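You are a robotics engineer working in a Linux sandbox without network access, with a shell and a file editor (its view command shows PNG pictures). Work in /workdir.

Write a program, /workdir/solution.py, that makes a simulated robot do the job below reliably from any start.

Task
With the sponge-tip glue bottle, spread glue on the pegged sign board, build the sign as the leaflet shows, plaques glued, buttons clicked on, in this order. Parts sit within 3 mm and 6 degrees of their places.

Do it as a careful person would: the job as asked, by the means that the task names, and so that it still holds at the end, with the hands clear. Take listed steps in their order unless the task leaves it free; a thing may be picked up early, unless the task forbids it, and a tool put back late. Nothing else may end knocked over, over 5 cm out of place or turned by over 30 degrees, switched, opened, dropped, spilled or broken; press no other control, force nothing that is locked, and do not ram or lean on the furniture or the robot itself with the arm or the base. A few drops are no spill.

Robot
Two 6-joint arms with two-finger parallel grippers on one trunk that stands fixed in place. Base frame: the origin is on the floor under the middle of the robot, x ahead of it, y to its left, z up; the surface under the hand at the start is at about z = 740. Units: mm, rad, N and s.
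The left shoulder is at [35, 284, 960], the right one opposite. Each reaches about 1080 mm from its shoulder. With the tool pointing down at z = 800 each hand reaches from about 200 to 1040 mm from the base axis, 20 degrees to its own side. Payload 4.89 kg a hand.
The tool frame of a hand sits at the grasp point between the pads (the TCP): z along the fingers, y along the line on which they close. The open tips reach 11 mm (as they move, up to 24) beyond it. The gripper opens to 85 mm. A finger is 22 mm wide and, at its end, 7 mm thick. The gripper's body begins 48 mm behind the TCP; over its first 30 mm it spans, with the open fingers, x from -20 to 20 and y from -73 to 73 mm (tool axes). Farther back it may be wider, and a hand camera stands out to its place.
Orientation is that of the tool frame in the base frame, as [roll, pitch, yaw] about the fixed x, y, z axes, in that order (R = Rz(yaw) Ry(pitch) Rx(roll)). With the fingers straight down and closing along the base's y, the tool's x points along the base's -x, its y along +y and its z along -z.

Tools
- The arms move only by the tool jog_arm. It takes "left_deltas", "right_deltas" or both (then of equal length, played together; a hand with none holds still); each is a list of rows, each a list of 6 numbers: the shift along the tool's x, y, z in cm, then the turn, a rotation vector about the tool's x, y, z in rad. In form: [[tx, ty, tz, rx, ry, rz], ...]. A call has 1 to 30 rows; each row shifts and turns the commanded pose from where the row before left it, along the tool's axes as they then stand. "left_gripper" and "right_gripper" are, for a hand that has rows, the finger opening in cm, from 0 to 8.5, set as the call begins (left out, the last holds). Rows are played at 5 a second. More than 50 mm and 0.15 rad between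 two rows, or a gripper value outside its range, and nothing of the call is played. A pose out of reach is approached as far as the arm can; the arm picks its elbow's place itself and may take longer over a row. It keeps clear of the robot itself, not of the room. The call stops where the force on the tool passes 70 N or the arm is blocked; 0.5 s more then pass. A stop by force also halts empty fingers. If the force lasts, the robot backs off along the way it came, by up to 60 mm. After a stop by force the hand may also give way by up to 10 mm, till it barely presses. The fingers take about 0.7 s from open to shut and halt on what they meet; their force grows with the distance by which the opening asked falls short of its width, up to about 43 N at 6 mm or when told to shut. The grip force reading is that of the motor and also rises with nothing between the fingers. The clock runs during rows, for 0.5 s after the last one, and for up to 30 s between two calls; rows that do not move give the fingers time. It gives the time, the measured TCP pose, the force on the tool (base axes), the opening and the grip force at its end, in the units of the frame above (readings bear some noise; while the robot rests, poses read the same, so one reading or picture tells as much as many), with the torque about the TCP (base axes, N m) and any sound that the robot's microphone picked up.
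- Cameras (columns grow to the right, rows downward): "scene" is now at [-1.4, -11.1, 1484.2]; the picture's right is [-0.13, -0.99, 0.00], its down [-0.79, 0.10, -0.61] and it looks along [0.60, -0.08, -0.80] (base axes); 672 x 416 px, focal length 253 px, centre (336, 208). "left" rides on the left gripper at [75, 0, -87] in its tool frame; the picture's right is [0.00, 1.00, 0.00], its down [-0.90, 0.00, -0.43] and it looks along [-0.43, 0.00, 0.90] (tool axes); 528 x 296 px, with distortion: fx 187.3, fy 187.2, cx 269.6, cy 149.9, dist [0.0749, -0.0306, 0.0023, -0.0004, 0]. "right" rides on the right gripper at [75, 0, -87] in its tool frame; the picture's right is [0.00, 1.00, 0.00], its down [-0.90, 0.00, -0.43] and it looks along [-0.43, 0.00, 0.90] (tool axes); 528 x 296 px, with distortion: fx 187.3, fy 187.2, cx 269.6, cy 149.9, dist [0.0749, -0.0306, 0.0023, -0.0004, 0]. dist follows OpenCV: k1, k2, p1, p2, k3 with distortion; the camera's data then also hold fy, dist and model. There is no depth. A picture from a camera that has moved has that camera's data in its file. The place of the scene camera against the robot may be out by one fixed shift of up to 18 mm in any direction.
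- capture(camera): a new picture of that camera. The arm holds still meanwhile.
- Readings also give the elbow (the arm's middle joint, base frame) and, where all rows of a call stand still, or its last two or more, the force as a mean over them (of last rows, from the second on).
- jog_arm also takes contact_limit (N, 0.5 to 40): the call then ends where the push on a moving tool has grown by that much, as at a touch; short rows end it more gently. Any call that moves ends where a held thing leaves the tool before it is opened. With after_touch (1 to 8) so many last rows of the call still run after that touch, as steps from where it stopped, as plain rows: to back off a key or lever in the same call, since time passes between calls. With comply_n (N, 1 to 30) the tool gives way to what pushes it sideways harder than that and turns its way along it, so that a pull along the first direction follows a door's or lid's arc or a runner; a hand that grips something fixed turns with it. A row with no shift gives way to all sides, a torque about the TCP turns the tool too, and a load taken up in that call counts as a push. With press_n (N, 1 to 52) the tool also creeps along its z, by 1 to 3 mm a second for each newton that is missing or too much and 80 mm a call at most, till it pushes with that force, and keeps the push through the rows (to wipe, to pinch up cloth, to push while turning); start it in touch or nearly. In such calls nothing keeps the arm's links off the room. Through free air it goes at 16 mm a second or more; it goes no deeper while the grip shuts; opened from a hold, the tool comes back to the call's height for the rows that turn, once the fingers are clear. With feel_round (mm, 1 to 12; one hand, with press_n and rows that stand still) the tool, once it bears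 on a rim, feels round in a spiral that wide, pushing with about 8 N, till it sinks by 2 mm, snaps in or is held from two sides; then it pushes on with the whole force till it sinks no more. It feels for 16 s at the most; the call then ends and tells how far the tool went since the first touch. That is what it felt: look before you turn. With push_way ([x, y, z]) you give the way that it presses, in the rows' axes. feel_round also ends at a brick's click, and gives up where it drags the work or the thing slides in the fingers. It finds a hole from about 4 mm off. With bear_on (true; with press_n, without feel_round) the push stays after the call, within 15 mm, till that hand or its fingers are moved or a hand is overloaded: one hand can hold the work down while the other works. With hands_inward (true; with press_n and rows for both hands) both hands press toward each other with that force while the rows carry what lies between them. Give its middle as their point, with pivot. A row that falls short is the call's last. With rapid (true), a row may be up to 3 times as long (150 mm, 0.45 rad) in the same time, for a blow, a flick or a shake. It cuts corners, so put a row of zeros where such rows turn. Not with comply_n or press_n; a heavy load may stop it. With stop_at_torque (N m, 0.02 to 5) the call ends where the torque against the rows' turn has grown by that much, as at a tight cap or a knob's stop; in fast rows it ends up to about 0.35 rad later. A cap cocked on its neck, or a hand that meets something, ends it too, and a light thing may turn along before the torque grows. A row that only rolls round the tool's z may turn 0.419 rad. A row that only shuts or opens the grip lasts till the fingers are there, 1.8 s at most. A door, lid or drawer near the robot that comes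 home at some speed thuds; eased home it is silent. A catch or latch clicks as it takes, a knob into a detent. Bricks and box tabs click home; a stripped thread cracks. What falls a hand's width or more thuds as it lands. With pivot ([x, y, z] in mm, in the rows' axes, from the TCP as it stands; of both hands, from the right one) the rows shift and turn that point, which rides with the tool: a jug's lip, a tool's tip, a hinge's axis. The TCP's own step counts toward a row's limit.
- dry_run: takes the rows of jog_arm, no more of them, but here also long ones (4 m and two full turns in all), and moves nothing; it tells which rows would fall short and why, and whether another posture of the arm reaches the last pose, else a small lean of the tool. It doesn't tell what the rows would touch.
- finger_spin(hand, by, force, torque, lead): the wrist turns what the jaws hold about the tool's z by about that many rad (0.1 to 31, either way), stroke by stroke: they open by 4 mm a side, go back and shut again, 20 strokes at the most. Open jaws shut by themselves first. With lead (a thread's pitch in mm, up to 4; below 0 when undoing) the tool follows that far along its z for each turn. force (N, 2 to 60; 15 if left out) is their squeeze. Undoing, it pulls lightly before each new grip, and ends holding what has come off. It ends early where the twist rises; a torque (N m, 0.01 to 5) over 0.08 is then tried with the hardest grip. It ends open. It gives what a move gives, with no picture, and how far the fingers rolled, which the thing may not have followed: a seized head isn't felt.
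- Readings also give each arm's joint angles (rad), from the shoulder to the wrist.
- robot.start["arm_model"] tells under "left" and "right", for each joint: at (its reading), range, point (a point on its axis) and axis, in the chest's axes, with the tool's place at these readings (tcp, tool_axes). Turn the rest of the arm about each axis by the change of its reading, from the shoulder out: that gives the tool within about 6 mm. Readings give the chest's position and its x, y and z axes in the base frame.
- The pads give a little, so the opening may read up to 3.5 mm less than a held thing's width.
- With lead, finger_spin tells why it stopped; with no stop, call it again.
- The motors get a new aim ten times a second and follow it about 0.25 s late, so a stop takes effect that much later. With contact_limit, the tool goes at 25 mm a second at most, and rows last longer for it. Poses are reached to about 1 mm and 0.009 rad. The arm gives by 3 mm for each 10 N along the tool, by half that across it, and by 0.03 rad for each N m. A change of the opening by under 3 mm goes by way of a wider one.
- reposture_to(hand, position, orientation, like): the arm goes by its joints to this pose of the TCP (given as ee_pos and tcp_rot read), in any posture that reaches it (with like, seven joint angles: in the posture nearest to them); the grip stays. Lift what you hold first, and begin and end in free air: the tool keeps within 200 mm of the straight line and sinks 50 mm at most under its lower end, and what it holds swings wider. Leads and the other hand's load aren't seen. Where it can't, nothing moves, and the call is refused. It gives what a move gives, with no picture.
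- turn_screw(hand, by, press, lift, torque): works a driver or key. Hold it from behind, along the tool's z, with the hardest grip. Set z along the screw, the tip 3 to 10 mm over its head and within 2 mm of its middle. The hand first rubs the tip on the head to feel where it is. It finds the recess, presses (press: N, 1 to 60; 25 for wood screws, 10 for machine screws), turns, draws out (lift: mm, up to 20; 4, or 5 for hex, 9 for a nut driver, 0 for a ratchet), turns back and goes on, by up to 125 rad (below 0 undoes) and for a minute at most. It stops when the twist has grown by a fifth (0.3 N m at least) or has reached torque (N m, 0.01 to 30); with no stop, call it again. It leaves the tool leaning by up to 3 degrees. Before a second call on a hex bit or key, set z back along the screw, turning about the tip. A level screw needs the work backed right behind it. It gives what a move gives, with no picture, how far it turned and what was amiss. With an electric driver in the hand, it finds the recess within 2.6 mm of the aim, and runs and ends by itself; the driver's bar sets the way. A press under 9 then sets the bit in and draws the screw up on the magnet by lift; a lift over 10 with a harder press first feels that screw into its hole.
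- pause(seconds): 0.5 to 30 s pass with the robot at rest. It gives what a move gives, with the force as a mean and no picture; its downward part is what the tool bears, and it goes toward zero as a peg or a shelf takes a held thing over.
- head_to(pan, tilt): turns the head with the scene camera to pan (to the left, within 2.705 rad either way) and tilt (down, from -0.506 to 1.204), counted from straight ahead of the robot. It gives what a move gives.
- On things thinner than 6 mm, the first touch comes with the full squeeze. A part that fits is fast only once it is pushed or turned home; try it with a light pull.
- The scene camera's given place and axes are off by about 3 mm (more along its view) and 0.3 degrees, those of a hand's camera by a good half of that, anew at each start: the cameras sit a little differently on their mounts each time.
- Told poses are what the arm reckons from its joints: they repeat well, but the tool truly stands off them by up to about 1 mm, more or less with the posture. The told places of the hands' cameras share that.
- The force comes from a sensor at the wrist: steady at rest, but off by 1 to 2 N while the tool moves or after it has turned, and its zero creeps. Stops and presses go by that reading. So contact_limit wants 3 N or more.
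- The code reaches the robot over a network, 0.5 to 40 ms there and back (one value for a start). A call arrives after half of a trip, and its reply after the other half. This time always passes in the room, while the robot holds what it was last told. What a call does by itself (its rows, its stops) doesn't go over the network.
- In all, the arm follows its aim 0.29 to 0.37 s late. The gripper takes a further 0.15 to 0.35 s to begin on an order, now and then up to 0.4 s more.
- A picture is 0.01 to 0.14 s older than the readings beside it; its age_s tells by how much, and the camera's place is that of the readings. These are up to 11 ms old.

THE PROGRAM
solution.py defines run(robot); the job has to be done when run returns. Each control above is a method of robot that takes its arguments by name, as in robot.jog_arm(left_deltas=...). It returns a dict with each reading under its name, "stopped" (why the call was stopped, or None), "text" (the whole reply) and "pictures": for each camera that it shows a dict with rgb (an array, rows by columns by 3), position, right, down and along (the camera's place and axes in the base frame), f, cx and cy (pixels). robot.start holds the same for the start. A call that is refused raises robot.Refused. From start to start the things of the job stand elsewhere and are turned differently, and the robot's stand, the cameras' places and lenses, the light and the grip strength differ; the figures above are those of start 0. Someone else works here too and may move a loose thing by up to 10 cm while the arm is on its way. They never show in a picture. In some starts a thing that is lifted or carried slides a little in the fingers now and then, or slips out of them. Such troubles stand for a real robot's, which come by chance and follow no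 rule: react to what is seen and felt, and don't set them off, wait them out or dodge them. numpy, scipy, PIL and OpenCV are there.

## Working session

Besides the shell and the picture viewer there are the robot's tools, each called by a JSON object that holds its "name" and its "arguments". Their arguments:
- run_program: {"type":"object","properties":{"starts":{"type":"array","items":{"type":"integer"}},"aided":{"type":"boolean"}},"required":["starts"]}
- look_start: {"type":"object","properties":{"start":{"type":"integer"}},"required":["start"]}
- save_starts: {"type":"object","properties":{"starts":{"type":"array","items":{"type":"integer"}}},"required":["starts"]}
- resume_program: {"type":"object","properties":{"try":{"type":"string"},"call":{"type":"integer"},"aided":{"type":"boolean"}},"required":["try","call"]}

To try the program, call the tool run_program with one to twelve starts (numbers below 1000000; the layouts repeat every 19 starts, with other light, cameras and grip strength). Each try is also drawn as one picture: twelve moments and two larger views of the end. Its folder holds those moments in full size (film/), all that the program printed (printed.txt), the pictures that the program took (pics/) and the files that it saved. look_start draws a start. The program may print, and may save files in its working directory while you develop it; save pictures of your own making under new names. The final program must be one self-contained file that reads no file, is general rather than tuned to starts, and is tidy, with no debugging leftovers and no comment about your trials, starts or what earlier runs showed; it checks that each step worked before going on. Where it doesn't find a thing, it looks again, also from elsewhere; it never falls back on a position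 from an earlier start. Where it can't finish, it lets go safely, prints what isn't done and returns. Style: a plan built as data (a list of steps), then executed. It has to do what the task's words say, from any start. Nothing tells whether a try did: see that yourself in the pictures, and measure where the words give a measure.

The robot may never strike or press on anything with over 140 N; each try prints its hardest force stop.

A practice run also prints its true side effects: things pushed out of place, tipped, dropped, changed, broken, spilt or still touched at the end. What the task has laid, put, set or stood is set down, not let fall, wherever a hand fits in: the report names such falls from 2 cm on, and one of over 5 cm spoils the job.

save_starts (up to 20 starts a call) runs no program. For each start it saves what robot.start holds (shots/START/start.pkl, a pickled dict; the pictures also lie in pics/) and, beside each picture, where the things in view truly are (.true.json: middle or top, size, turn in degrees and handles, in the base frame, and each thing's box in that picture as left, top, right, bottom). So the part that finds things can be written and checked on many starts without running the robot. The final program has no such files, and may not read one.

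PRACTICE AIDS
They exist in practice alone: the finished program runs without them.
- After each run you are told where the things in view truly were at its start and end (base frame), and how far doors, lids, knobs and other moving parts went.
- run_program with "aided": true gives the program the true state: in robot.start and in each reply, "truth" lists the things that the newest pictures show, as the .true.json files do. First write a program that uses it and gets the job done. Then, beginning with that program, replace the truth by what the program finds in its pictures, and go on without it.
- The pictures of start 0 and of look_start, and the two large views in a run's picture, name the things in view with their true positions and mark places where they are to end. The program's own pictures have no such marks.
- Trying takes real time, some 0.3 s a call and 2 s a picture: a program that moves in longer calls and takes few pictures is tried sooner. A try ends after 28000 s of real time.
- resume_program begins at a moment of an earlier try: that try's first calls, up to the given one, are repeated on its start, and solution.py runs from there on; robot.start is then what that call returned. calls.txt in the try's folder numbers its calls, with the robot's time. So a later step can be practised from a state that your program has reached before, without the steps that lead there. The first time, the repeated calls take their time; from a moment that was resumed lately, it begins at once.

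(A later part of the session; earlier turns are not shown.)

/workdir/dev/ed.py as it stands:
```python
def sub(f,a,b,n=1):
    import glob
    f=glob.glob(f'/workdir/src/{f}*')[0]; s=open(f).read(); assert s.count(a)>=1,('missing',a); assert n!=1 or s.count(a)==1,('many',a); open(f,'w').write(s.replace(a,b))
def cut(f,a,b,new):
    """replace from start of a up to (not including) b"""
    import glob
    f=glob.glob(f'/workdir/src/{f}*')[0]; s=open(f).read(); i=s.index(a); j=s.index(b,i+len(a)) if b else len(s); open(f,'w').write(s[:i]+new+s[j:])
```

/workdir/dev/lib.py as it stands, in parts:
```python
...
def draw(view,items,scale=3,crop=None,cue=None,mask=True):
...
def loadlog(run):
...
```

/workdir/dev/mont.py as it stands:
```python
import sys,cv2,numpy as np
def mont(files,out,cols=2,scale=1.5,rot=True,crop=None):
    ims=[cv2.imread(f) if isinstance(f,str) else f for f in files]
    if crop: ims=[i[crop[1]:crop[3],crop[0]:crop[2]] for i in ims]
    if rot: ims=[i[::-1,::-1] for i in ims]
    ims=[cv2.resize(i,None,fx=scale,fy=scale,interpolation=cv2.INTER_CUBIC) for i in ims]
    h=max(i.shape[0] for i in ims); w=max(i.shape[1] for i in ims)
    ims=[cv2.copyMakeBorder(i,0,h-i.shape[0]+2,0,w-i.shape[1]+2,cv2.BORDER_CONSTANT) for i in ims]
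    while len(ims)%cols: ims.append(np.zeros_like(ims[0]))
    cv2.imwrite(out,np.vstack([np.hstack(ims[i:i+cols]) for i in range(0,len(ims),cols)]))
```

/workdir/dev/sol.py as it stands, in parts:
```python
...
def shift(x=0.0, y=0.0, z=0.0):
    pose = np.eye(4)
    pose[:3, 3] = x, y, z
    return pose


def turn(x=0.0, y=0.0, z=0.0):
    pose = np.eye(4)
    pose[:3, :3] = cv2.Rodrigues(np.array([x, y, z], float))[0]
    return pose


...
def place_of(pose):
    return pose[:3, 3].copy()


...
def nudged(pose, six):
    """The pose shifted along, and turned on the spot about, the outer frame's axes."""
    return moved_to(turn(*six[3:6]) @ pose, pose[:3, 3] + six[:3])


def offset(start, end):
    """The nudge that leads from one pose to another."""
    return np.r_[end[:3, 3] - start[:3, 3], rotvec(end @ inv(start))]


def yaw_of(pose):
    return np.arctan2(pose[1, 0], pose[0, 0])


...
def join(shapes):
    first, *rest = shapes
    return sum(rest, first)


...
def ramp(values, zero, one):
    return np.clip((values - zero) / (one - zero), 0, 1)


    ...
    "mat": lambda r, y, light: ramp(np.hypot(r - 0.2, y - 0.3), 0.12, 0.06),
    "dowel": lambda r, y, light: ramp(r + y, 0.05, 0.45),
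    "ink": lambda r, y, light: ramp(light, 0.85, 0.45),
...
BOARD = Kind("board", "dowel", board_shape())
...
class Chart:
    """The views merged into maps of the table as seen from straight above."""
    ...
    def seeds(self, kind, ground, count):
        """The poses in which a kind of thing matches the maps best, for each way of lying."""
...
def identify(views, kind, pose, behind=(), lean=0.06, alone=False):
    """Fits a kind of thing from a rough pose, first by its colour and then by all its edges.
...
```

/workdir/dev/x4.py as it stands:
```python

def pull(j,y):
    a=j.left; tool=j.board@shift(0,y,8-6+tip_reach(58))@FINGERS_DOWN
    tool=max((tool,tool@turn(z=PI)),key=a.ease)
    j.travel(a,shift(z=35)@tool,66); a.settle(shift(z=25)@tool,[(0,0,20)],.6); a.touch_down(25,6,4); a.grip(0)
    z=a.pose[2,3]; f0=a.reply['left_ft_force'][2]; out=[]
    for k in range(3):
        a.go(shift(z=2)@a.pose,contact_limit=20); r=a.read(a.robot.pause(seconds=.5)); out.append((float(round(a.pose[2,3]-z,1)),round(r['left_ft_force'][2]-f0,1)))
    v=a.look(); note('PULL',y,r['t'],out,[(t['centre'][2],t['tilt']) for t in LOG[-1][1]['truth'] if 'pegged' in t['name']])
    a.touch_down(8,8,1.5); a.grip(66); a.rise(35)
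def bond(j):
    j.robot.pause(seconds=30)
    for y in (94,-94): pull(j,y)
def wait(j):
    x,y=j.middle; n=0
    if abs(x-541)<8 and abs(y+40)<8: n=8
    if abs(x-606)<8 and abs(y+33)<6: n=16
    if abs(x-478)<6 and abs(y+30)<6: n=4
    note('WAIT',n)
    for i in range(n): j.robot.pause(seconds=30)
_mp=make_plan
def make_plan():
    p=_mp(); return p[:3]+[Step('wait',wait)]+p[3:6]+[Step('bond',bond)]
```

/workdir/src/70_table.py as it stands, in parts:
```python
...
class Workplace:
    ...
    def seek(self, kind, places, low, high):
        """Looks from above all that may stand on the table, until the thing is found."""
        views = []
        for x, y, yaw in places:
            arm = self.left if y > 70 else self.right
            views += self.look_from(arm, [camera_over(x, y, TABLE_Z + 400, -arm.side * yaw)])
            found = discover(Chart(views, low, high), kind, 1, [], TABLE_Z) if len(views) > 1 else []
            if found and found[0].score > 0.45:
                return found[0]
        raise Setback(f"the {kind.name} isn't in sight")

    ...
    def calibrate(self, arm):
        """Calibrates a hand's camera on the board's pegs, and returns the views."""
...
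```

{"name": "run_program", "arguments": {"starts": [1,2,5,6,9,15,17], "aided": true}}

```text
start 1: the program ran to its end; ended at 968 s after 284 calls; force stops 0; side effects: none; picture: runs/017_start1/film.png
truly, at the start (base frame, mm): sponge-tip glue bottle middle [613.0, -201.0, 795.0], turned 12.0 degrees; pegged sign board middle [606.0, -33.0, 761.0], turned -88.0 degrees; gingham plaque middle [749.0, 270.0, 749.0], turned 13.0 degrees; drilled red h letter middle [503.0, 130.0, 752.0], turned 34.0 degrees; drilled red o letter middle [678.0, 190.0, 752.0], turned -100.0 degrees; gingham plaque middle [609.0, 393.0, 749.0], turned -79.0 degrees; drilled green h letter middle [761.0, 116.0, 746.0], turned 38.0 degrees; drilled green o letter middle [591.0, 267.0, 752.0], turned 151.0 degrees; gingham plaque middle [488.0, 247.0, 750.0], turned 113.0 degrees; drilled red h letter middle [670.0, 115.0, 752.0], turned -90.0 degrees; drilled red o letter middle [591.0, 121.0, 752.0], turned -63.0 degrees; long frame rail middle [596.0, -355.0, 756.0], turned -90.0 degrees; short frame rail middle [629.0, -502.0, 750.0], turned -63.0 degrees; gold snowflake middle [573.0, -294.0, 751.0], turned 173.0 degrees; long frame rail middle [596.0, -405.0, 756.0], turned -90.0 degrees; short frame rail middle [494.0, -148.0, 750.0], turned -177.0 degrees
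truly, at the end (base frame, mm): sponge-tip glue bottle middle [628.0, -200.0, 795.0], turned 12.0 degrees; pegged sign board middle [606.0, -32.0, 761.0], turned -88.0 degrees; gingham plaque middle [607.0, -32.0, 758.0], turned -88.0 degrees; drilled red h letter middle [503.0, 130.0, 752.0], turned 34.0 degrees; drilled red o letter middle [678.0, 190.0, 752.0], turned -100.0 degrees; gingham plaque middle [513.0, -37.0, 758.0], turned -87.0 degrees; drilled green h letter middle [761.0, 116.0, 746.0], turned 38.0 degrees; drilled green o letter middle [591.0, 267.0, 752.0], turned 151.0 degrees; gingham plaque middle [701.0, -28.0, 758.0], turned 92.0 degrees; drilled red h letter middle [670.0, 115.0, 752.0], turned -90.0 degrees; drilled red o letter middle [591.0, 121.0, 752.0], turned -63.0 degrees; long frame rail middle [596.0, -355.0, 756.0], turned -90.0 degrees; short frame rail middle [629.0, -502.0, 750.0], turned -63.0 degrees; gold snowflake middle [573.0, -294.0, 751.0], turned 173.0 degrees; long frame rail middle [596.0, -405.0, 756.0], turned -90.0 degrees; short frame rail middle [494.0, -148.0, 750.0], turned -177.0 degrees
The sign is built.
setbacks 3

start 2: the program ran to its end; ended at 615 s after 336 calls; force stops 0; side effects: none; picture: runs/017_start2/film.png
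truly, at the start (base frame, mm): sponge-tip glue bottle middle [317.0, -243.0, 789.0], turned -127.0 degrees; pegged sign board middle [478.0, -30.0, 761.0], turned -89.0 degrees; gingham plaque middle [576.0, 302.0, 750.0], turned -89.0 degrees; drilled red h letter middle [342.0, 111.0, 752.0], turned 54.0 degrees; drilled red o letter middle [442.0, 200.0, 752.0], turned 170.0 degrees; gingham plaque middle [485.0, 345.0, 750.0], turned -90.0 degrees; drilled green h letter middle [347.0, 198.0, 752.0], turned 53.0 degrees; drilled green o letter middle [719.0, 230.0, 746.0], turned -131.0 degrees; gingham plaque middle [351.0, 356.0, 750.0], turned 140.0 degrees; drilled red h letter middle [598.0, 192.0, 752.0], turned 70.0 degrees; drilled red o letter middle [455.0, 121.0, 752.0], turned -172.0 degrees; long frame rail middle [659.0, -392.0, 756.0], turned -89.0 degrees; short frame rail middle [437.0, -309.0, 756.0], turned 1.0 degrees; gold snowflake middle [451.0, -176.0, 751.0], turned -115.0 degrees; long frame rail middle [491.0, -483.0, 753.0], turned -67.0 degrees; short frame rail middle [601.0, -307.0, 756.0], turned 1.0 degrees
truly, at the end (base frame, mm): sponge-tip glue bottle middle [329.0, -215.0, 756.0], turned 157.0 degrees; pegged sign board middle [478.0, -30.0, 761.0], turned -89.0 degrees; gingham plaque middle [576.0, 302.0, 750.0], turned -89.0 degrees; drilled red h letter middle [342.0, 111.0, 752.0], turned 54.0 degrees; drilled red o letter middle [442.0, 200.0, 752.0], turned 170.0 degrees; gingham plaque middle [485.0, 345.0, 750.0], turned -90.0 degrees; drilled green h letter middle [347.0, 198.0, 752.0], turned 53.0 degrees; drilled green o letter middle [719.0, 230.0, 746.0], turned -131.0 degrees; gingham plaque middle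 [351.0, 356.0, 750.0], turned 140.0 degrees; drilled red h letter middle [598.0, 192.0, 752.0], turned 70.0 degrees; drilled red o letter middle [455.0, 121.0, 752.0], turned -172.0 degrees; long frame rail middle [659.0, -392.0, 756.0], turned -89.0 degrees; short frame rail middle [437.0, -309.0, 756.0], turned 1.0 degrees; gold snowflake middle [451.0, -176.0, 751.0], turned -115.0 degrees; long frame rail middle [491.0, -483.0, 753.0], turned -67.0 degrees; short frame rail middle [601.0, -307.0, 756.0], turned 1.0 degrees
too many setbacks the glue bottle doesn't stay where it was seen
setbacks 5

start 5: the program ran to its end; ended at 630 s after 238 calls; force stops 0; side effects: none; picture: runs/017_start5/film.png
truly, at the start (base frame, mm): sponge-tip glue bottle middle [479.0, -189.0, 795.0], turned 123.0 degrees; pegged sign board middle [541.0, -40.0, 761.0], turned -90.0 degrees; gingham plaque middle [557.0, 115.0, 750.0], turned -8.0 degrees; drilled red h letter middle [431.0, 75.0, 751.0], turned 90.0 degrees; drilled red o letter middle [602.0, 220.0, 752.0], turned -180.0 degrees; gingham plaque middle [603.0, 382.0, 749.0], turned -143.0 degrees; drilled green h letter middle [465.0, 206.0, 752.0], turned 115.0 degrees; drilled green o letter middle [796.0, 237.0, 746.0], turned 141.0 degrees; gingham plaque middle [426.0, 328.0, 750.0], turned 148.0 degrees; drilled red h letter middle [748.0, 336.0, 746.0], turned -65.0 degrees; drilled red o letter middle [664.0, 115.0, 752.0], turned 39.0 degrees; long frame rail middle [546.0, -355.0, 756.0], turned -90.0 degrees; short frame rail middle [486.0, -514.0, 750.0], turned 93.0 degrees; gold snowflake middle [398.0, -161.0, 751.0], turned 65.0 degrees; long frame rail middle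 [546.0, -405.0, 756.0], turned -90.0 degrees; short frame rail middle [688.0, -310.0, 756.0], turned -10.0 degrees
truly, at the end (base frame, mm): sponge-tip glue bottle middle [479.0, -189.0, 795.0], turned 122.0 degrees; pegged sign board middle [541.0, -40.0, 761.0], turned -90.0 degrees; gingham plaque middle [541.0, -40.0, 758.0], turned -90.0 degrees; drilled red h letter middle [431.0, 75.0, 751.0], turned 90.0 degrees; drilled red o letter middle [602.0, 220.0, 752.0], turned -180.0 degrees; gingham plaque middle [447.0, -40.0, 758.0], turned 90.0 degrees; drilled green h letter middle [465.0, 206.0, 752.0], turned 115.0 degrees; drilled green o letter middle [796.0, 237.0, 746.0], turned 141.0 degrees; gingham plaque middle [635.0, -40.0, 758.0], turned 90.0 degrees; drilled red h letter middle [748.0, 336.0, 746.0], turned -65.0 degrees; drilled red o letter middle [664.0, 115.0, 752.0], turned 39.0 degrees; long frame rail middle [546.0, -355.0, 756.0], turned -90.0 degrees; short frame rail middle [486.0, -514.0, 750.0], turned 93.0 degrees; gold snowflake middle [398.0, -161.0, 751.0], turned 65.0 degrees; long frame rail middle [546.0, -405.0, 756.0], turned -90.0 degrees; short frame rail middle [688.0, -310.0, 756.0], turned -10.0 degrees
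The sign is built.
setbacks 0

start 6: the program ran to its end; ended at 405 s after 225 calls; force stops 0; side effects: none; picture: runs/017_start6/film.png
truly, at the start (base frame, mm): sponge-tip glue bottle middle [706.0, -198.0, 778.0], turned -153.0 degrees; pegged sign board middle [491.0, -40.0, 761.0], turned -90.0 degrees; gingham plaque middle [669.0, 392.0, 744.0], turned -28.0 degrees; drilled red h letter middle [487.0, 84.0, 752.0], turned -10.0 degrees; drilled red o letter middle [666.0, 86.0, 746.0], turned -174.0 degrees; gingham plaque middle [476.0, 304.0, 750.0], turned -87.0 degrees; drilled green h letter middle [716.0, 256.0, 746.0], turned -114.0 degrees; drilled green o letter middle [361.0, 134.0, 752.0], turned -83.0 degrees; gingham plaque middle [426.0, 439.0, 744.0], turned 34.0 degrees; drilled red h letter middle [623.0, 161.0, 752.0], turned 98.0 degrees; drilled red o letter middle [293.0, 246.0, 746.0], turned 45.0 degrees; long frame rail middle [496.0, -355.0, 756.0], turned -90.0 degrees; short frame rail middle [438.0, -294.0, 756.0], turned 1.0 degrees; gold snowflake middle [427.0, -186.0, 751.0], turned 151.0 degrees; long frame rail middle [496.0, -405.0, 756.0], turned -90.0 degrees; short frame rail middle [568.0, -218.0, 756.0], turned 179.0 degrees
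truly, at the end (base frame, mm): sponge-tip glue bottle middle [475.0, -194.0, 795.0], turned 168.0 degrees; pegged sign board middle [491.0, -41.0, 761.0], turned -90.0 degrees; gingham plaque middle [491.0, -41.0, 758.0], turned -90.0 degrees; drilled red h letter middle [487.0, 84.0, 752.0], turned -10.0 degrees; drilled red o letter middle [666.0, 86.0, 746.0], turned -174.0 degrees; gingham plaque middle [585.0, -40.0, 758.0], turned 90.0 degrees; drilled green h letter middle [716.0, 256.0, 746.0], turned -114.0 degrees; drilled green o letter middle [361.0, 134.0, 752.0], turned -83.0 degrees; gingham plaque middle [397.0, -42.0, 758.0], turned 90.0 degrees; drilled red h letter middle [623.0, 161.0, 752.0], turned 98.0 degrees; drilled red o letter middle [293.0, 246.0, 746.0], turned 45.0 degrees; long frame rail middle [496.0, -355.0, 756.0], turned -90.0 degrees; short frame rail middle [438.0, -294.0, 756.0], turned 1.0 degrees; gold snowflake middle [427.0, -186.0, 751.0], turned 151.0 degrees; long frame rail middle [496.0, -405.0, 756.0], turned -90.0 degrees; short frame rail middle [568.0, -218.0, 756.0], turned 179.0 degrees
The sign is built.
setbacks 0

start 9: the program ran to its end; ended at 795 s after 423 calls; force stops 0; side effects: none; picture: runs/017_start9/film.png
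truly, at the start (base frame, mm): sponge-tip glue bottle middle [266.0, -185.0, 789.0], turned -146.0 degrees; pegged sign board middle [441.0, 10.0, 761.0], turned -90.0 degrees; gingham plaque middle [624.0, 359.0, 748.0], turned 169.0 degrees; drilled red h letter middle [459.0, 146.0, 752.0], turned 129.0 degrees; drilled red o letter middle [306.0, 181.0, 752.0], turned 161.0 degrees; gingham plaque middle [443.0, 439.0, 749.0], turned 103.0 degrees; drilled green h letter middle [570.0, 442.0, 749.0], turned -172.0 degrees; drilled green o letter middle [654.0, 266.0, 746.0], turned -151.0 degrees; gingham plaque middle [323.0, 448.0, 748.0], turned -28.0 degrees; drilled red h letter middle [466.0, 255.0, 752.0], turned -34.0 degrees; drilled red o letter middle [259.0, 332.0, 746.0], turned -13.0 degrees; long frame rail middle [446.0, -305.0, 756.0], turned -90.0 degrees; short frame rail middle [364.0, -255.0, 756.0], turned 0.0 degrees; gold snowflake middle [302.0, -103.0, 749.0], turned -45.0 degrees; long frame rail middle [591.0, -453.0, 750.0], turned -60.0 degrees; short frame rail middle [516.0, -187.0, 756.0], turned 151.0 degrees
truly, at the end (base frame, mm): sponge-tip glue bottle middle [312.0, -185.0, 795.0], turned -172.0 degrees; pegged sign board middle [441.0, 11.0, 761.0], turned -90.0 degrees; gingham plaque middle [536.0, 12.0, 758.0], turned 90.0 degrees; drilled red h letter middle [459.0, 146.0, 752.0], turned 129.0 degrees; drilled red o letter middle [306.0, 181.0, 752.0], turned 161.0 degrees; gingham plaque middle [347.0, 11.0, 758.0], turned -90.0 degrees; drilled green h letter middle [570.0, 442.0, 749.0], turned -172.0 degrees; drilled green o letter middle [654.0, 266.0, 746.0], turned -151.0 degrees; gingham plaque middle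 [442.0, 11.0, 758.0], turned -90.0 degrees; drilled red h letter middle [466.0, 255.0, 752.0], turned -34.0 degrees; drilled red o letter middle [259.0, 332.0, 746.0], turned -13.0 degrees; long frame rail middle [446.0, -305.0, 756.0], turned -90.0 degrees; short frame rail middle [364.0, -255.0, 756.0], turned 0.0 degrees; gold snowflake middle [302.0, -102.0, 749.0], turned -45.0 degrees; long frame rail middle [591.0, -453.0, 750.0], turned -60.0 degrees; short frame rail middle [516.0, -187.0, 756.0], turned 151.0 degrees
The sign is built.
setbacks 2

start 15: the program ran to its end; ended at 807 s after 424 calls; force stops 0; side effects: none; picture: runs/017_start15/film.png
truly, at the start (base frame, mm): sponge-tip glue bottle middle [571.0, -242.0, 795.0], turned 53.0 degrees; pegged sign board middle [441.0, 10.0, 761.0], turned -90.0 degrees; gingham plaque middle [556.0, 370.0, 750.0], turned 118.0 degrees; drilled red h letter middle [271.0, 202.0, 749.0], turned -124.0 degrees; drilled red o letter middle [297.0, 133.0, 751.0], turned 178.0 degrees; gingham plaque middle [441.0, 353.0, 750.0], turned -93.0 degrees; drilled green h letter middle [266.0, 286.0, 746.0], turned 105.0 degrees; drilled green o letter middle [446.0, 239.0, 752.0], turned 104.0 degrees; gingham plaque middle [292.0, 394.0, 750.0], turned -117.0 degrees; drilled red h letter middle [529.0, 241.0, 752.0], turned 105.0 degrees; drilled red o letter middle [543.0, 141.0, 752.0], turned 69.0 degrees; long frame rail middle [533.0, -291.0, 756.0], turned 91.0 degrees; short frame rail middle [247.0, -218.0, 750.0], turned -88.0 degrees; gold snowflake middle [596.0, -125.0, 751.0], turned 154.0 degrees; long frame rail middle [446.0, -355.0, 756.0], turned -90.0 degrees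; short frame rail middle [377.0, -468.0, 750.0], turned 160.0 degrees
truly, at the end (base frame, mm): sponge-tip glue bottle middle [570.0, -242.0, 795.0], turned 151.0 degrees; pegged sign board middle [440.0, 11.0, 761.0], turned -90.0 degrees; gingham plaque middle [440.0, 11.0, 758.0], turned 91.0 degrees; drilled red h letter middle [271.0, 202.0, 749.0], turned -124.0 degrees; drilled red o letter middle [297.0, 133.0, 751.0], turned 178.0 degrees; gingham plaque middle [533.0, 12.0, 758.0], turned 91.0 degrees; drilled green h letter middle [266.0, 286.0, 746.0], turned 105.0 degrees; drilled green o letter middle [446.0, 239.0, 752.0], turned 104.0 degrees; gingham plaque middle [346.0, 10.0, 758.0], turned -90.0 degrees; drilled red h letter middle [529.0, 241.0, 752.0], turned 105.0 degrees; drilled red o letter middle [543.0, 141.0, 752.0], turned 69.0 degrees; long frame rail middle [533.0, -292.0, 756.0], turned 91.0 degrees; short frame rail middle [247.0, -218.0, 750.0], turned -88.0 degrees; gold snowflake middle [596.0, -125.0, 751.0], turned 154.0 degrees; long frame rail middle [446.0, -355.0, 756.0], turned -90.0 degrees; short frame rail middle [377.0, -468.0, 750.0], turned 160.0 degrees
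The sign is built.
setbacks 4

start 17: the program ran to its end; ended at 423 s after 244 calls; force stops 0; side effects: none; picture: runs/017_start17/film.png
truly, at the start (base frame, mm): sponge-tip glue bottle middle [288.0, -182.0, 795.0], turned 140.0 degrees; pegged sign board middle [385.0, -45.0, 761.0], turned -90.0 degrees; gingham plaque middle [526.0, 361.0, 750.0], turned -58.0 degrees; drilled red h letter middle [322.0, 374.0, 751.0], turned 179.0 degrees; drilled red o letter middle [512.0, 197.0, 752.0], turned -172.0 degrees; gingham plaque middle [345.0, 287.0, 750.0], turned 1.0 degrees; drilled green h letter middle [313.0, 111.0, 752.0], turned 118.0 degrees; drilled green o letter middle [260.0, 199.0, 752.0], turned -103.0 degrees; gingham plaque middle [232.0, 351.0, 748.0], turned 75.0 degrees; drilled red h letter middle [491.0, 83.0, 752.0], turned -99.0 degrees; drilled red o letter middle [407.0, 90.0, 752.0], turned 124.0 degrees; long frame rail middle [396.0, -355.0, 756.0], turned -90.0 degrees; short frame rail middle [314.0, -305.0, 756.0], turned 0.0 degrees; gold snowflake middle [531.0, -154.0, 749.0], turned 5.0 degrees; long frame rail middle [421.0, -406.0, 756.0], turned 97.0 degrees; short frame rail middle [539.0, -323.0, 756.0], turned 1.0 degrees
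truly, at the end (base frame, mm): sponge-tip glue bottle middle [289.0, -181.0, 795.0], turned 140.0 degrees; pegged sign board middle [384.0, -44.0, 761.0], turned -90.0 degrees; gingham plaque middle [384.0, -44.0, 758.0], turned -90.0 degrees; drilled red h letter middle [325.0, 372.0, 751.0], turned 179.0 degrees; drilled red o letter middle [515.0, 195.0, 752.0], turned -172.0 degrees; gingham plaque middle [478.0, -44.0, 758.0], turned 90.0 degrees; drilled green h letter middle [317.0, 108.0, 752.0], turned 118.0 degrees; drilled green o letter middle [264.0, 196.0, 752.0], turned -103.0 degrees; gingham plaque middle [290.0, -44.0, 758.0], turned 90.0 degrees; drilled red h letter middle [494.0, 81.0, 752.0], turned -99.0 degrees; drilled red o letter middle [410.0, 87.0, 752.0], turned 124.0 degrees; long frame rail middle [396.0, -355.0, 756.0], turned -90.0 degrees; short frame rail middle [314.0, -305.0, 756.0], turned 0.0 degrees; gold snowflake middle [531.0, -154.0, 749.0], turned 5.0 degrees; long frame rail middle [421.0, -406.0, 756.0], turned 97.0 degrees; short frame rail middle [539.0, -323.0, 756.0], turned 1.0 degrees
The sign is built.
setbacks 0
```

```bash
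cd /workdir; for s in 1 2 5 6 9 15 17; do echo == $s $(grep '^ glue' runs/017_start$s/trace.txt | awk '{printf "%s:%d:%s ", $2,$3,$4}'); grep -E 'SETBACK|TRUTH|PULL|WAIT [1-9]' runs/017_start$s/trace.txt | cut -c1-170; done
```

```text
== 1 42:115:1.00 44:73:0.05 46:73:0.95 48:21:1.00 50:-21:1.00 52:-73:1.00 54:-115:1.00
SETBACK the board isn't in sight view 4 [0.1  0.08 0.12] ['execute', 'execute', 'get_bearings', 'find_board_and_leaflet', 'seek']
SETBACK the board isn't in sight view 9 [0.09 0.1  0.1 ] ['execute', 'execute', 'get_bearings', 'find_board_and_leaflet', 'seek']
SETBACK the board isn't in sight view 14 [0.06 0.1  0.08] ['execute', 'execute', 'get_bearings', 'find_board_and_leaflet', 'seek']
WAIT 16
TRUTH surprise 60 gingham plaque [518. 253. 750.] 112.00 0
PULL 94 944.50 [(1.9, 0.0), (3.7, -0.7), (5.4, -0.4)] [(761.0, 0)]
PULL -94 962.80 [(1.7, -1.7), (3.7, -1.2), (5.8, -1.0)] [(761.0, 0)]
== 2 27:115:0.14 29:115:0.57 31:115:0.62 47:115:0.67 49:115:0.62 51:115:0.86 53:73:0.05 55:73:0.05 57:73:0.33
SETBACK the sponge leaves too little glue view 31 [0.77 0.87 0.87] ['run', 'run', 'execute', 'execute', 'spread_glue']
SETBACK the sponge leaves too little glue view 57 [0.74 0.87 0.87] ['run', 'run', 'execute', 'execute', 'spread_glue']
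TRUTH surprise 58 sponge-tip glue bottle [ 306. -283.  756.] 151.00 90
SETBACK the glue bottle has shifted in the fingers view 58 [0.87 0.34 0.33] ['execute', 'free_hands', 'stand_bottle', 'look_at_load']
TRUTH surprise 73 sponge-tip glue bottle [ 327. -223.  756.] -23.00 90
TRUTH surprise 76 sponge-tip glue bottle [ 308. -244.  756.] 156.00 90
TRUTH surprise 82 sponge-tip glue bottle [ 316. -246.  756.] 157.00 90
SETBACK the glue bottle doesn't stay where it was seen view 83 [0.15 0.2  0.16] ['run', 'execute', 'execute', 'spread_glue', 'take']
SETBACK the glue bottle doesn't stay where it was seen view 108 [0.16 0.15 0.2 ] ['run', 'execute', 'execute', 'spread_glue', 'take']
== 5 26:115:1.00 28:73:1.00 30:21:1.00 32:-21:1.00 34:-73:1.00 36:-115:1.00
WAIT 8
TRUTH surprise 52 gingham plaque [624. 448. 744.] -146.00 0
PULL 94 606.10 [(1.9, -0.6), (3.7, -0.2), (5.5, -0.2)] [(761.0, 0)]
PULL -94 624.60 [(2.2, -0.6), (4.0, -0.4), (5.9, -0.1)] [(761.0, 0)]
== 6 26:115:1.00 28:73:0.92 30:21:1.00 32:-21:1.00 34:-73:1.00 36:-115:1.00
PULL 94 380.00 [(0.6, -2.8), (2.5, -5.2), (4.4, -2.0)] [(763.0, 1)]
PULL -94 400.40 [(0.0, -8.6), (1.5, -8.6), (3.7, -10.7)] [(764.0, 1)]
== 9 26:115:0.62 28:115:0.86 30:73:1.00 32:21:0.05 34:21:0.62 36:21:0.86 38:-21:1.00 40:-73:0.00 42:-73:0.62 44:-73:0.67 60:-73:0.76 62:-73:0.90 64:-115:0.00 66:-115:0.57 68:-115:0.71 94:-115:0.95
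SETBACK the sponge leaves too little glue view 44 [0.77 0.86 0.86] ['run', 'run', 'execute', 'execute', 'spread_glue']
SETBACK the sponge leaves too little glue view 68 [0.87 0.87 0.87] ['run', 'run', 'execute', 'execute', 'spread_glue']
TRUTH surprise 105 gingham plaque [463. 519. 744.] 107.00 0
TRUTH surprise 106 gingham plaque [467. 533. 744.] 108.00 0
PULL 94 770.40 [(1.7, -0.3), (3.7, -0.5), (5.5, -0.7)] [(761.0, 0)]
PULL -94 789.70 [(0.1, -7.6), (1.9, -8.1), (4.3, -7.9)] [(763.0, 1)]
== 15 26:115:1.00 28:73:0.14 30:73:0.38 32:73:0.38 48:73:0.38 50:73:0.38 52:73:0.38 68:73:0.57 70:73:0.57 72:73:0.67 88:73:0.89 90:21:1.00 92:-21:1.00 94:-73:1.00 96:-115:1.00
SETBACK the sponge leaves too little glue view 32 [0.53 0.87 0.87] ['run', 'run', 'execute', 'execute', 'spread_glue']
SETBACK the sponge leaves too little glue view 52 [0.64 0.85 0.85] ['run', 'run', 'execute', 'execute', 'spread_glue']
SETBACK the sponge leaves too little glue view 72 [0.61 0.86 0.86] ['run', 'run', 'execute', 'execute', 'spread_glue']
TRUTH surprise 73 sponge-tip glue bottle [ 575. -241.  770.] 36.00 73
SETBACK the glue bottle has shifted in the fingers view 73 [0.86 0.1  0.15] ['execute', 'free_hands', 'stand_bottle', 'look_at_load']
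PULL 94 781.80 [(0.6, -3.7), (2.0, -4.9), (3.6, -7.2)] [(763.0, 1)]
PULL -94 801.90 [(1.0, -8.0), (2.5, -10.9), (3.9, -10.5)] [(763.0, 1)]
== 17 26:115:1.00 28:73:1.00 30:21:1.00 32:-21:1.00 34:-73:1.00 36:-115:1.00
TRUTH surprise 54 drilled green h letter [317. 108. 752.] 118.00 0
TRUTH surprise 54 drilled green o letter [263. 196. 752.] -103.00 0
TRUTH surprise 54 gingham plaque [250. 298. 750.] 81.00 0
TRUTH surprise 54 drilled red o letter [410.  87. 752.] 124.00 0
PULL 94 397.50 [(0.0, -1.4), (2.4, -4.3), (4.0, -4.9)] [(763.0, 1)]
PULL -94 417.90 [(0.0, -3.6), (2.3, -6.1), (3.6, -5.8)] [(763.0, 1)]
```

```bash
cd /workdir && cat > dev/ages.py <<'E'
import sys,glob
for d in sorted(glob.glob(f'/workdir/runs/{sys.argv[1]}')):
    t=0; G={}; P={}; row=None; o=[]
    for l in open(d+'/trace.txt'):
        w=l.split()
        if l.startswith('   .'):
            t=float(w[1])
            if "'press_n': 15" in l and row is not None: P[row]=t
        if l.startswith(' glue'): G.setdefault(94*round(float(w[2])/94),[]).append(t)
        if l.startswith('STEP'): row=(94,0,-94)[int(w[4])-1] if 'plaque' in l else None
        if l.startswith('PULL'): r=int(w[1]); o.append(f"{r}: ages {[int(P[r]-g) for g in G[r]]} cured {int(t-P[r])} {'BOND' if '761.0, 0' not in l else 'no'}")
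    print(d.split('_')[-1],'; '.join(o))
E
python3 dev/ages.py '017*'; grep -A200 'shifted in' runs/017_start2/trace.txt | grep -v "rapid': True} 85" | cut -c1-190 | head -42
```

```text
start1 94: ages [662, 644, 623] cured 106 no; -94: ages [628, 611] cured 65 no
start15 94: ages [553, 535, 513, 479, 395, 373, 343, 257, 235, 205, 124] cured 126 BOND; -94: ages [145, 126] cured 71 BOND
start17 94: ages [139, 121] cured 157 BOND; -94: ages [173, 155] cured 73 BOND
start2 
start5 94: ages [384, 367] cured 121 no; -94: ages [387, 369] cured 65 no
start6 94: ages [149, 132] cured 124 BOND; -94: ages [149, 131] cured 71 BOND
start9 94: ages [532, 510, 492] cured 137 no; -94: ages [478, 457, 427, 341, 320, 302, 281, 251, 136] cured 66 BOND
SETBACK the glue bottle has shifted in the fingers view 58 [0.87 0.34 0.33] ['execute', 'free_hands', 'stand_bottle', 'look_at_load']
   . 387.40 l 1 {} 5.00 at [ 315.8 -240.2  855.7] err [ 0.  0.  0. -0. -0. -0.] F [0.0, 0.4, 0.0] w 6.00  
   . 388.70 l 3 {} None at [ 316.1 -240.7  890.3] err [ 0.3 -0.5 -0.4 -0.  -2.  -0. ] F [-0.2, 0.4, -0.3] w 6.00  
   . 401.60 l 8 {'rapid': True} None at [ 480.9  363.6 1290.5] err [ 0.9  -1.5   0.7   3.59  2.01  6.59] F [-2.3, -2.4, -1.7] w 85.20  
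SURVEY 59 69 board [477.87 -30.02 752.12] leaf [718.62 -59.07 739.34] 0.71 long rail 0.83; long rail 0.57; short rail 0.62; short rail 0.60; plaque 0.84; plaque 0.80; plaque 0.78; red H 0.81
   . 427.80 r 11 {'rapid': True} 30 at [ 303.2 -285.5  808.4] err [ 0.16  0.07 -1.28  2.99 -4.05 -0.18] F [1.7, 1.2, 0.4] w 30.40  
 refit glue bottle [69] True [0.78 0.78 0.77 0.77] col 0.94 moved [ 0.53  0.    0.15 -7.05  3.74 -9.6 ] z 754.42 tilt 89.31 89.31
   . 429.40 r 1 {} 0 at [ 303.3 -285.5  808.4] err [ 0.1  0.   0.   0.  -0.   0. ] F [1.9, 1.1, 0.2] w 0.00  
   . 431.10 r 8 {'contact_limit': 4} None at [ 303.1 -284.9  798.4] err [-0.2   0.6  11.62  0.   -0.    0.  ] F [-0.1, 0.2, 1.1] w 0.00 stopped in row 6 (right hand): TOUCH 
   . 434.60 r 14 {'press_n': 8} None at [ 320.8 -254.8  798.2] err [ 0.2  -0.21 -0.2  -1.81 -1.05  0.64] F [-1.3, -2.2, 6.9] w 0.00  
   . 435.90 r 3 {} None at [ 320.2 -254.4  825.6] err [-0.6   0.4  -2.6   1.81  1.05 -0.64] F [0.1, -0.2, -0.6] w 0.00  
   . 443.30 r 7 {'rapid': True} 30 at [ 319.2 -254.7  810.4] err [-0.69  0.01 -0.21 -0.39 -0.    3.71] F [-0.8, -0.5, -0.7] w 30.40  
 refit glue bottle [72] True [0.75 0.75 0.75 0.75] col 1.00 moved [  0.14   1.73   3.84  34.14 -17.82  21.53] z 758.80 tilt 91.62 91.62
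   . 444.90 r 1 {} 0 at [ 319.2 -254.7  810.3] err [ 0.   0.  -0.1  0.  -0.  -0. ] F [-0.8, -0.7, -0.6] w 0.00  
   . 446.70 r 8 {'contact_limit': 4} None at [ 319.7 -254.6  798.5] err [ 0.5   0.1  11.15  0.   -0.   -0.  ] F [-0.7, 0.1, 1.0] w 0.00 stopped in row 7 (right hand): TOUCH 
   . 450.20 r 14 {'press_n': 8} None at [ 318.8 -220.7  797.4] err [-0.9  -1.1  -1.1  -5.91 -0.02  1.83] F [-3.2, -1.7, 5.7] w 0.00  
   . 451.50 r 3 {} None at [ 319.6 -220.7  825.7] err [ 0.8   0.   -1.7   2.87 -0.99 -0.89] F [-0.3, -0.1, -0.7] w 0.00  
TRUTH surprise 73 sponge-tip glue bottle [ 327. -223.  756.] -23.00 90
   . 458.60 r 7 {'rapid': True} 30 at [ 323.4 -221.8  809.7] err [ 0.1   1.33  0.38 -0.57  0.   -1.42] F [-0.8, 0.0, -0.3] w 30.00  
 refit glue bottle [75] True [0.74 0.72 0.73 0.73] col 1.00 moved [  0.13   1.28   3.53  38.04 -16.45  29.29] z 757.42 tilt 92.23 92.23
   . 460.00 r 1 {} 0 at [ 323.5 -221.9  809.6] err [ 0.1 -0.1 -0.1 -0.  -1.  -0. ] F [-1.0, 0.2, -0.3] w 0.00  
   . 461.80 r 8 {'contact_limit': 4} None at [ 324.1 -221.6  798.5] err [ 0.6   0.3  12.07  0.   -0.   -0.  ] F [0.4, -0.1, 0.7] w 0.00 stopped in row 6 (right hand): TOUCH 
   . 465.30 r 14 {'press_n': 8} None at [ 324.2 -256.4  794.4] err [ 0.1   0.2  -4.1   2.09 -0.   -0.64] F [1.1, 1.7, 4.7] w 0.00  
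   . 466.60 r 3 {} None at [ 323.9 -256.7  822.8] err [-0.3  -0.3  -1.6  -2.09  0.    0.64] F [0.1, -0.8, -0.2] w 0.00  
TRUTH surprise 76 sponge-tip glue bottle [ 308. -244.  756.] 156.00 90
   . 473.80 r 7 {'rapid': True} 30 at [ 303.9 -245.1  810.2] err [-0.31  0.22 -0.61 -1.52 -5.   -0.13] F [0.4, -0.4, 0.4] w 29.60  
 refit glue bottle [78] True [0.77 0.78 0.77 0.77] col 1.00 moved [  0.94   0.29   0.3   16.68  -7.12 -15.93] z 754.79 tilt 89.37 89.37
   . 475.10 r 1 {} 0 at [ 304.  -245.2  810.2] err [ 0.1 -0.1  0.  -0.  -2.   0. ] F [0.5, -0.6, -0.2] w 0.00  
   . 476.90 r 8 {'contact_limit': 4} None at [ 304.1 -245.4  798.6] err [ 0.1  -0.2  11.96  0.    2.   -0.  ] F [-0.2, 0.4, 0.0] w 0.00 stopped in row 6 (right hand): TOUCH 
   . 480.40 r 14 {'press_n': 8} None at [ 322.5 -216.4  798.3] err [ 0.9  -1.31 -0.3  -2.87 -2.   -0.13] F [-1.8, -2.1, 9.2] w 0.00  
   . 481.70 r 3 {} None at [ 322.6 -215.3  825.5] err [ 0.1   1.1  -2.8   2.87 -0.    1.13] F [-0.3, 0.1, -0.3] w 0.00  
   . 488.90 r 7 {'rapid': True} 30 at [ 322.  -216.   809.3] err [-0.51  0.17 -0.35 -1.52  2.    1.06] F [0.1, 0.2, -0.3] w 30.00  
 refit glue bottle [81] True [0.7  0.63 0.66 0.66] col 1.00 moved [  0.05   2.01   4.37  69.52 -28.77  36.9 ] z 758.47 tilt 93.98 93.98
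   . 490.40 r 1 {} 0 at [ 322.  -216.1  809.3] err [ 0.  -0.1  0.  -0.   0.   0. ] F [-0.2, 0.2, 0.1] w 0.00  
   . 492.20 r 8 {'contact_limit': 4} None at [ 323.3 -215.7  798.4] err [ 1.3   0.4  11.82 -0.    0.    0.  ] F [-0.1, 0.8, 0.6] w 0.00 stopped in row 6 (right hand): TOUCH 
   . 495.70 r 14 {'press_n': 8} None at [ 322.8 -251.1  795.6] err [-0.5  -0.4  -2.8   1.13  0.   -0.35] F [0.9, 0.9, 3.1] w 0.00  
   . 497.00 r 3 {} None at [ 322.5 -250.8  825.4] err [-0.3  0.3 -0.2  0.   0.   0. ] F [0.2, 0.4, -0.7] w 0.00  
TRUTH surprise 82 sponge-tip glue bottle [ 316. -246.  756.] 157.00 90
SETBACK the glue bottle doesn't stay where it was seen view 83 [0.15 0.2  0.16] ['run', 'execute', 'execute', 'spread_glue', 'take']
   . 512.90 r 9 {'rapid': True} None at [ 478.8 -364.6 1290.1] err [-1.2   0.3   0.3  -0.41 -0.    3.59] F [-0.1, 0.0, 0.8] w 85.20  
SURVEY 84 94 board [478.03 -30.12 752.12] leaf [718.62 -59.07 739.34] 0.71 long rail 0.75; long rail 0.60; short rail 0.62; short rail 0.55; plaque 0.83; plaque 0.81; plaque 0.81; red H 0.81
   . 538.20 l 9 {'rapid': True} None at [ 481.   364.9 1290.7] err [ 1.   -0.2   0.9  -0.41  4.    1.59] F [-3.0, -3.0, -1.8] w 85.20  
```

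```bash
cd /workdir; cat > /tmp/b.py <<'E'
import sys; sys.path.insert(0,'/workdir/dev')
from lib import *
V,L=loadlog('017_start1'); vs=V[0:3]; P=shift(606,-33,753.7)@turn(z=np.radians(-88))
ch=Chart(vs[:2],(200, -350), (950, 350))
for sd in list(ch.seeds(BOARD,740,11))[:5]+[P]:
    f=identify(vs[:2],BOARD,sd); print(place_of(sd),np.degrees(yaw_of(sd)).round(),place_of(f.pose),np.array([f.score,f.colour,f.seen]))
mont([draw(v,[],scale=1.4,cue=c,mask=False) for v in vs[:2] for c in (None,'dowel')],'v/a.png',2,1)
E
rm -f v/a.png; python3 /tmp/b.py
```

```text
[ 704.  -156.   753.7] 3.0 [ 709.48 -155.7   754.82] [0.06 0.06 1.39]
[606.  -32.  753.7] 93.0 [606.19 -31.85 753.16] [0.82 0.25 1.79]
[548.   92.  753.7] 175.0 [541.22  93.67 750.25] [0.09 0.06 1.87]
[630.   82.  753.7] 172.0 [630.62  81.95 753.99] [0.08 0.06 1.64]
[ 416.  -192.   753.7] 117.0 [ 415.97 -192.36  754.14] [0.07 0.09 1.53]
[606.  -33.  753.7] -88.0 [606.2  -31.85 753.16] [0.82 0.25 1.79]
```

View /workdir/v/a.png

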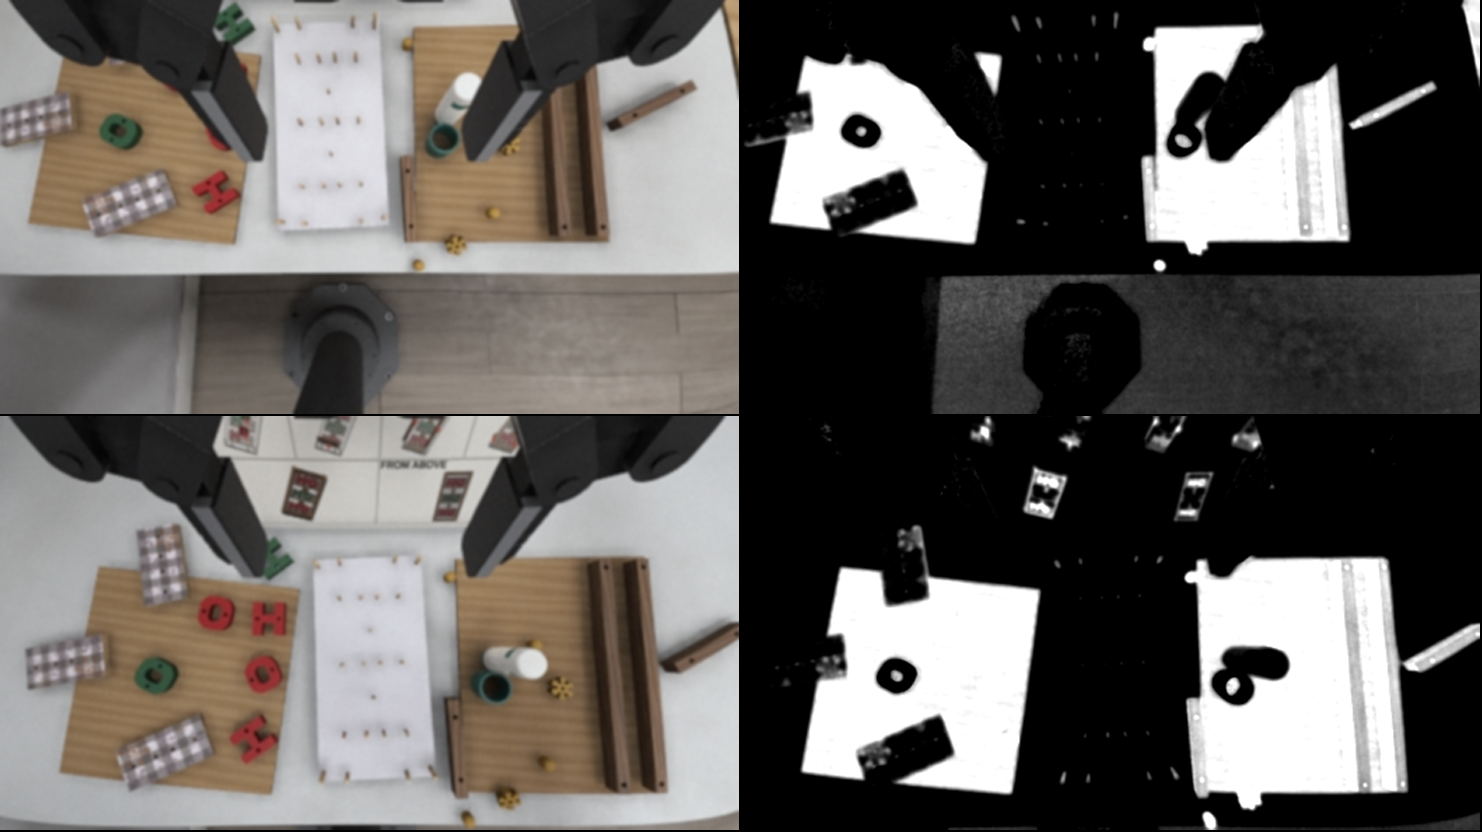

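```bash
cd /workdir && cat > /tmp/e.py <<'E'
import sys; sys.path.insert(0,'/workdir/dev')
from ed import *
sub('30','''"dowel": lambda r, y, light: ramp(r + y, 0.05, 0.45),''','''"dowel": lambda r, y, light: ramp(cv2.morphologyEx(r + y, cv2.MORPH_TOPHAT, np.ones((19, 19))),
                                      0.05, 0.35),''')
sub('70','found[0].score > 0.45:','found[0].score > (0.3 if kind is BOARD else 0.45):')
E
python3 /tmp/e.py; cat > /tmp/b.py <<'E'
import sys; sys.path.insert(0,'/workdir/dev')
from lib import *
for r in ['017_start1','017_start2','017_start15']+[f'015_start{s}' for s in (0,3,4,5,6,8,9,10,13,17)]:
    V,L=loadlog(r); vs=V[0:2]; ch=Chart(vs,(200, -350), (950, 350))
    o=np.array([identify(vs,BOARD,sd).belief for sd in list(ch.seeds(BOARD,740,11))[:4]])
    S=[e for k,e in L if k=='survey']
    if S:
        e=S[0]; cv=V[e['views'][0]:e['views'][0]+5]; m0=cv[0].mount
        for v in cv: v.mount=np.eye(4)
        rough=identify(cv,BOARD,nudged(e['board'],np.array([2,-2,0,0,0,.015])),lean=.002); m,p=calibrate(cv,BOARD.shape,rough.pose)
        print(r,o,offset(e['board'],p)[:3],offset(m0,m)[:3],'%.2f'%identify(cv,BOARD,p,lean=.002).score, 'nviews',e['views'][0])
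E
python3 /tmp/b.py; grep -h -o 'leaf \[[^]]*\] [0-9.]*' runs/01[57]*/trace.txt | sort -u | awk '{printf "%s ", $NF}'
```

```text
017_start1 [0.69 0.08 0.09 0.08] [-1.08 -0.35 -0.8 ] [ 0.01  0.15 -0.05] 0.80 nviews 20
017_start2 [0.58 0.08 0.09 0.08] [ 1.24 -0.89  0.89] [ 0.04  0.01 -0.02] 0.71 nviews 5
017_start15 [0.87 0.44 0.45 0.32] [-0.98  0.35 -0.61] [-0.   -0.03 -0.  ] 0.78 nviews 4
015_start0 [0.77 0.1  0.09 0.36] [-0.86 -0.27  0.47] [-0.01 -0.02 -0.  ] 0.75 nviews 4
015_start3 [0.81 0.06 0.14 0.32] [ 0.21 -0.42  0.87] [-0.01 -0.01  0.02] 0.81 nviews 4
015_start4 [0.86 0.44 0.09 0.34] [-0.8  -0.22 -1.79] [ 0.01 -0.01 -0.01] 0.75 nviews 4
015_start5 [0.75 0.08 0.09 0.07] [-0.84 -0.42 -0.92] [-0.    0.01 -0.01] 0.76 nviews 4
015_start6 [0.86 0.43 0.36 0.26] [-0.41 -0.43 -0.99] [-0.01 -0.01  0.01] 0.79 nviews 4
015_start8 [0.78 0.36 0.31 0.11] [ 0.34 -1.01 -0.52] [ 0.01 -0.05  0.07] 0.73 nviews 4
015_start9 [0.9  0.39 0.46 0.21] [ 0.5  -0.19  0.62] [-0.   -0.01 -0.02] 0.77 nviews 4
015_start13 [0.82 0.42 0.4  0.12] [-0.15 -0.07  0.68] [ 0.01 -0.   -0.01] 0.76 nviews 4
015_start17 [0.78 0.1  0.16 0.14] [ 0.32 -0.71 -0.1 ] [-0.01 -0.02  0.02] 0.73 nviews 4
0.77 0.75 0.83 0.77 0.75 0.80 0.88 0.88 0.89 0.84 0.84 0.86 0.71 0.83 0.80 0.75 
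```

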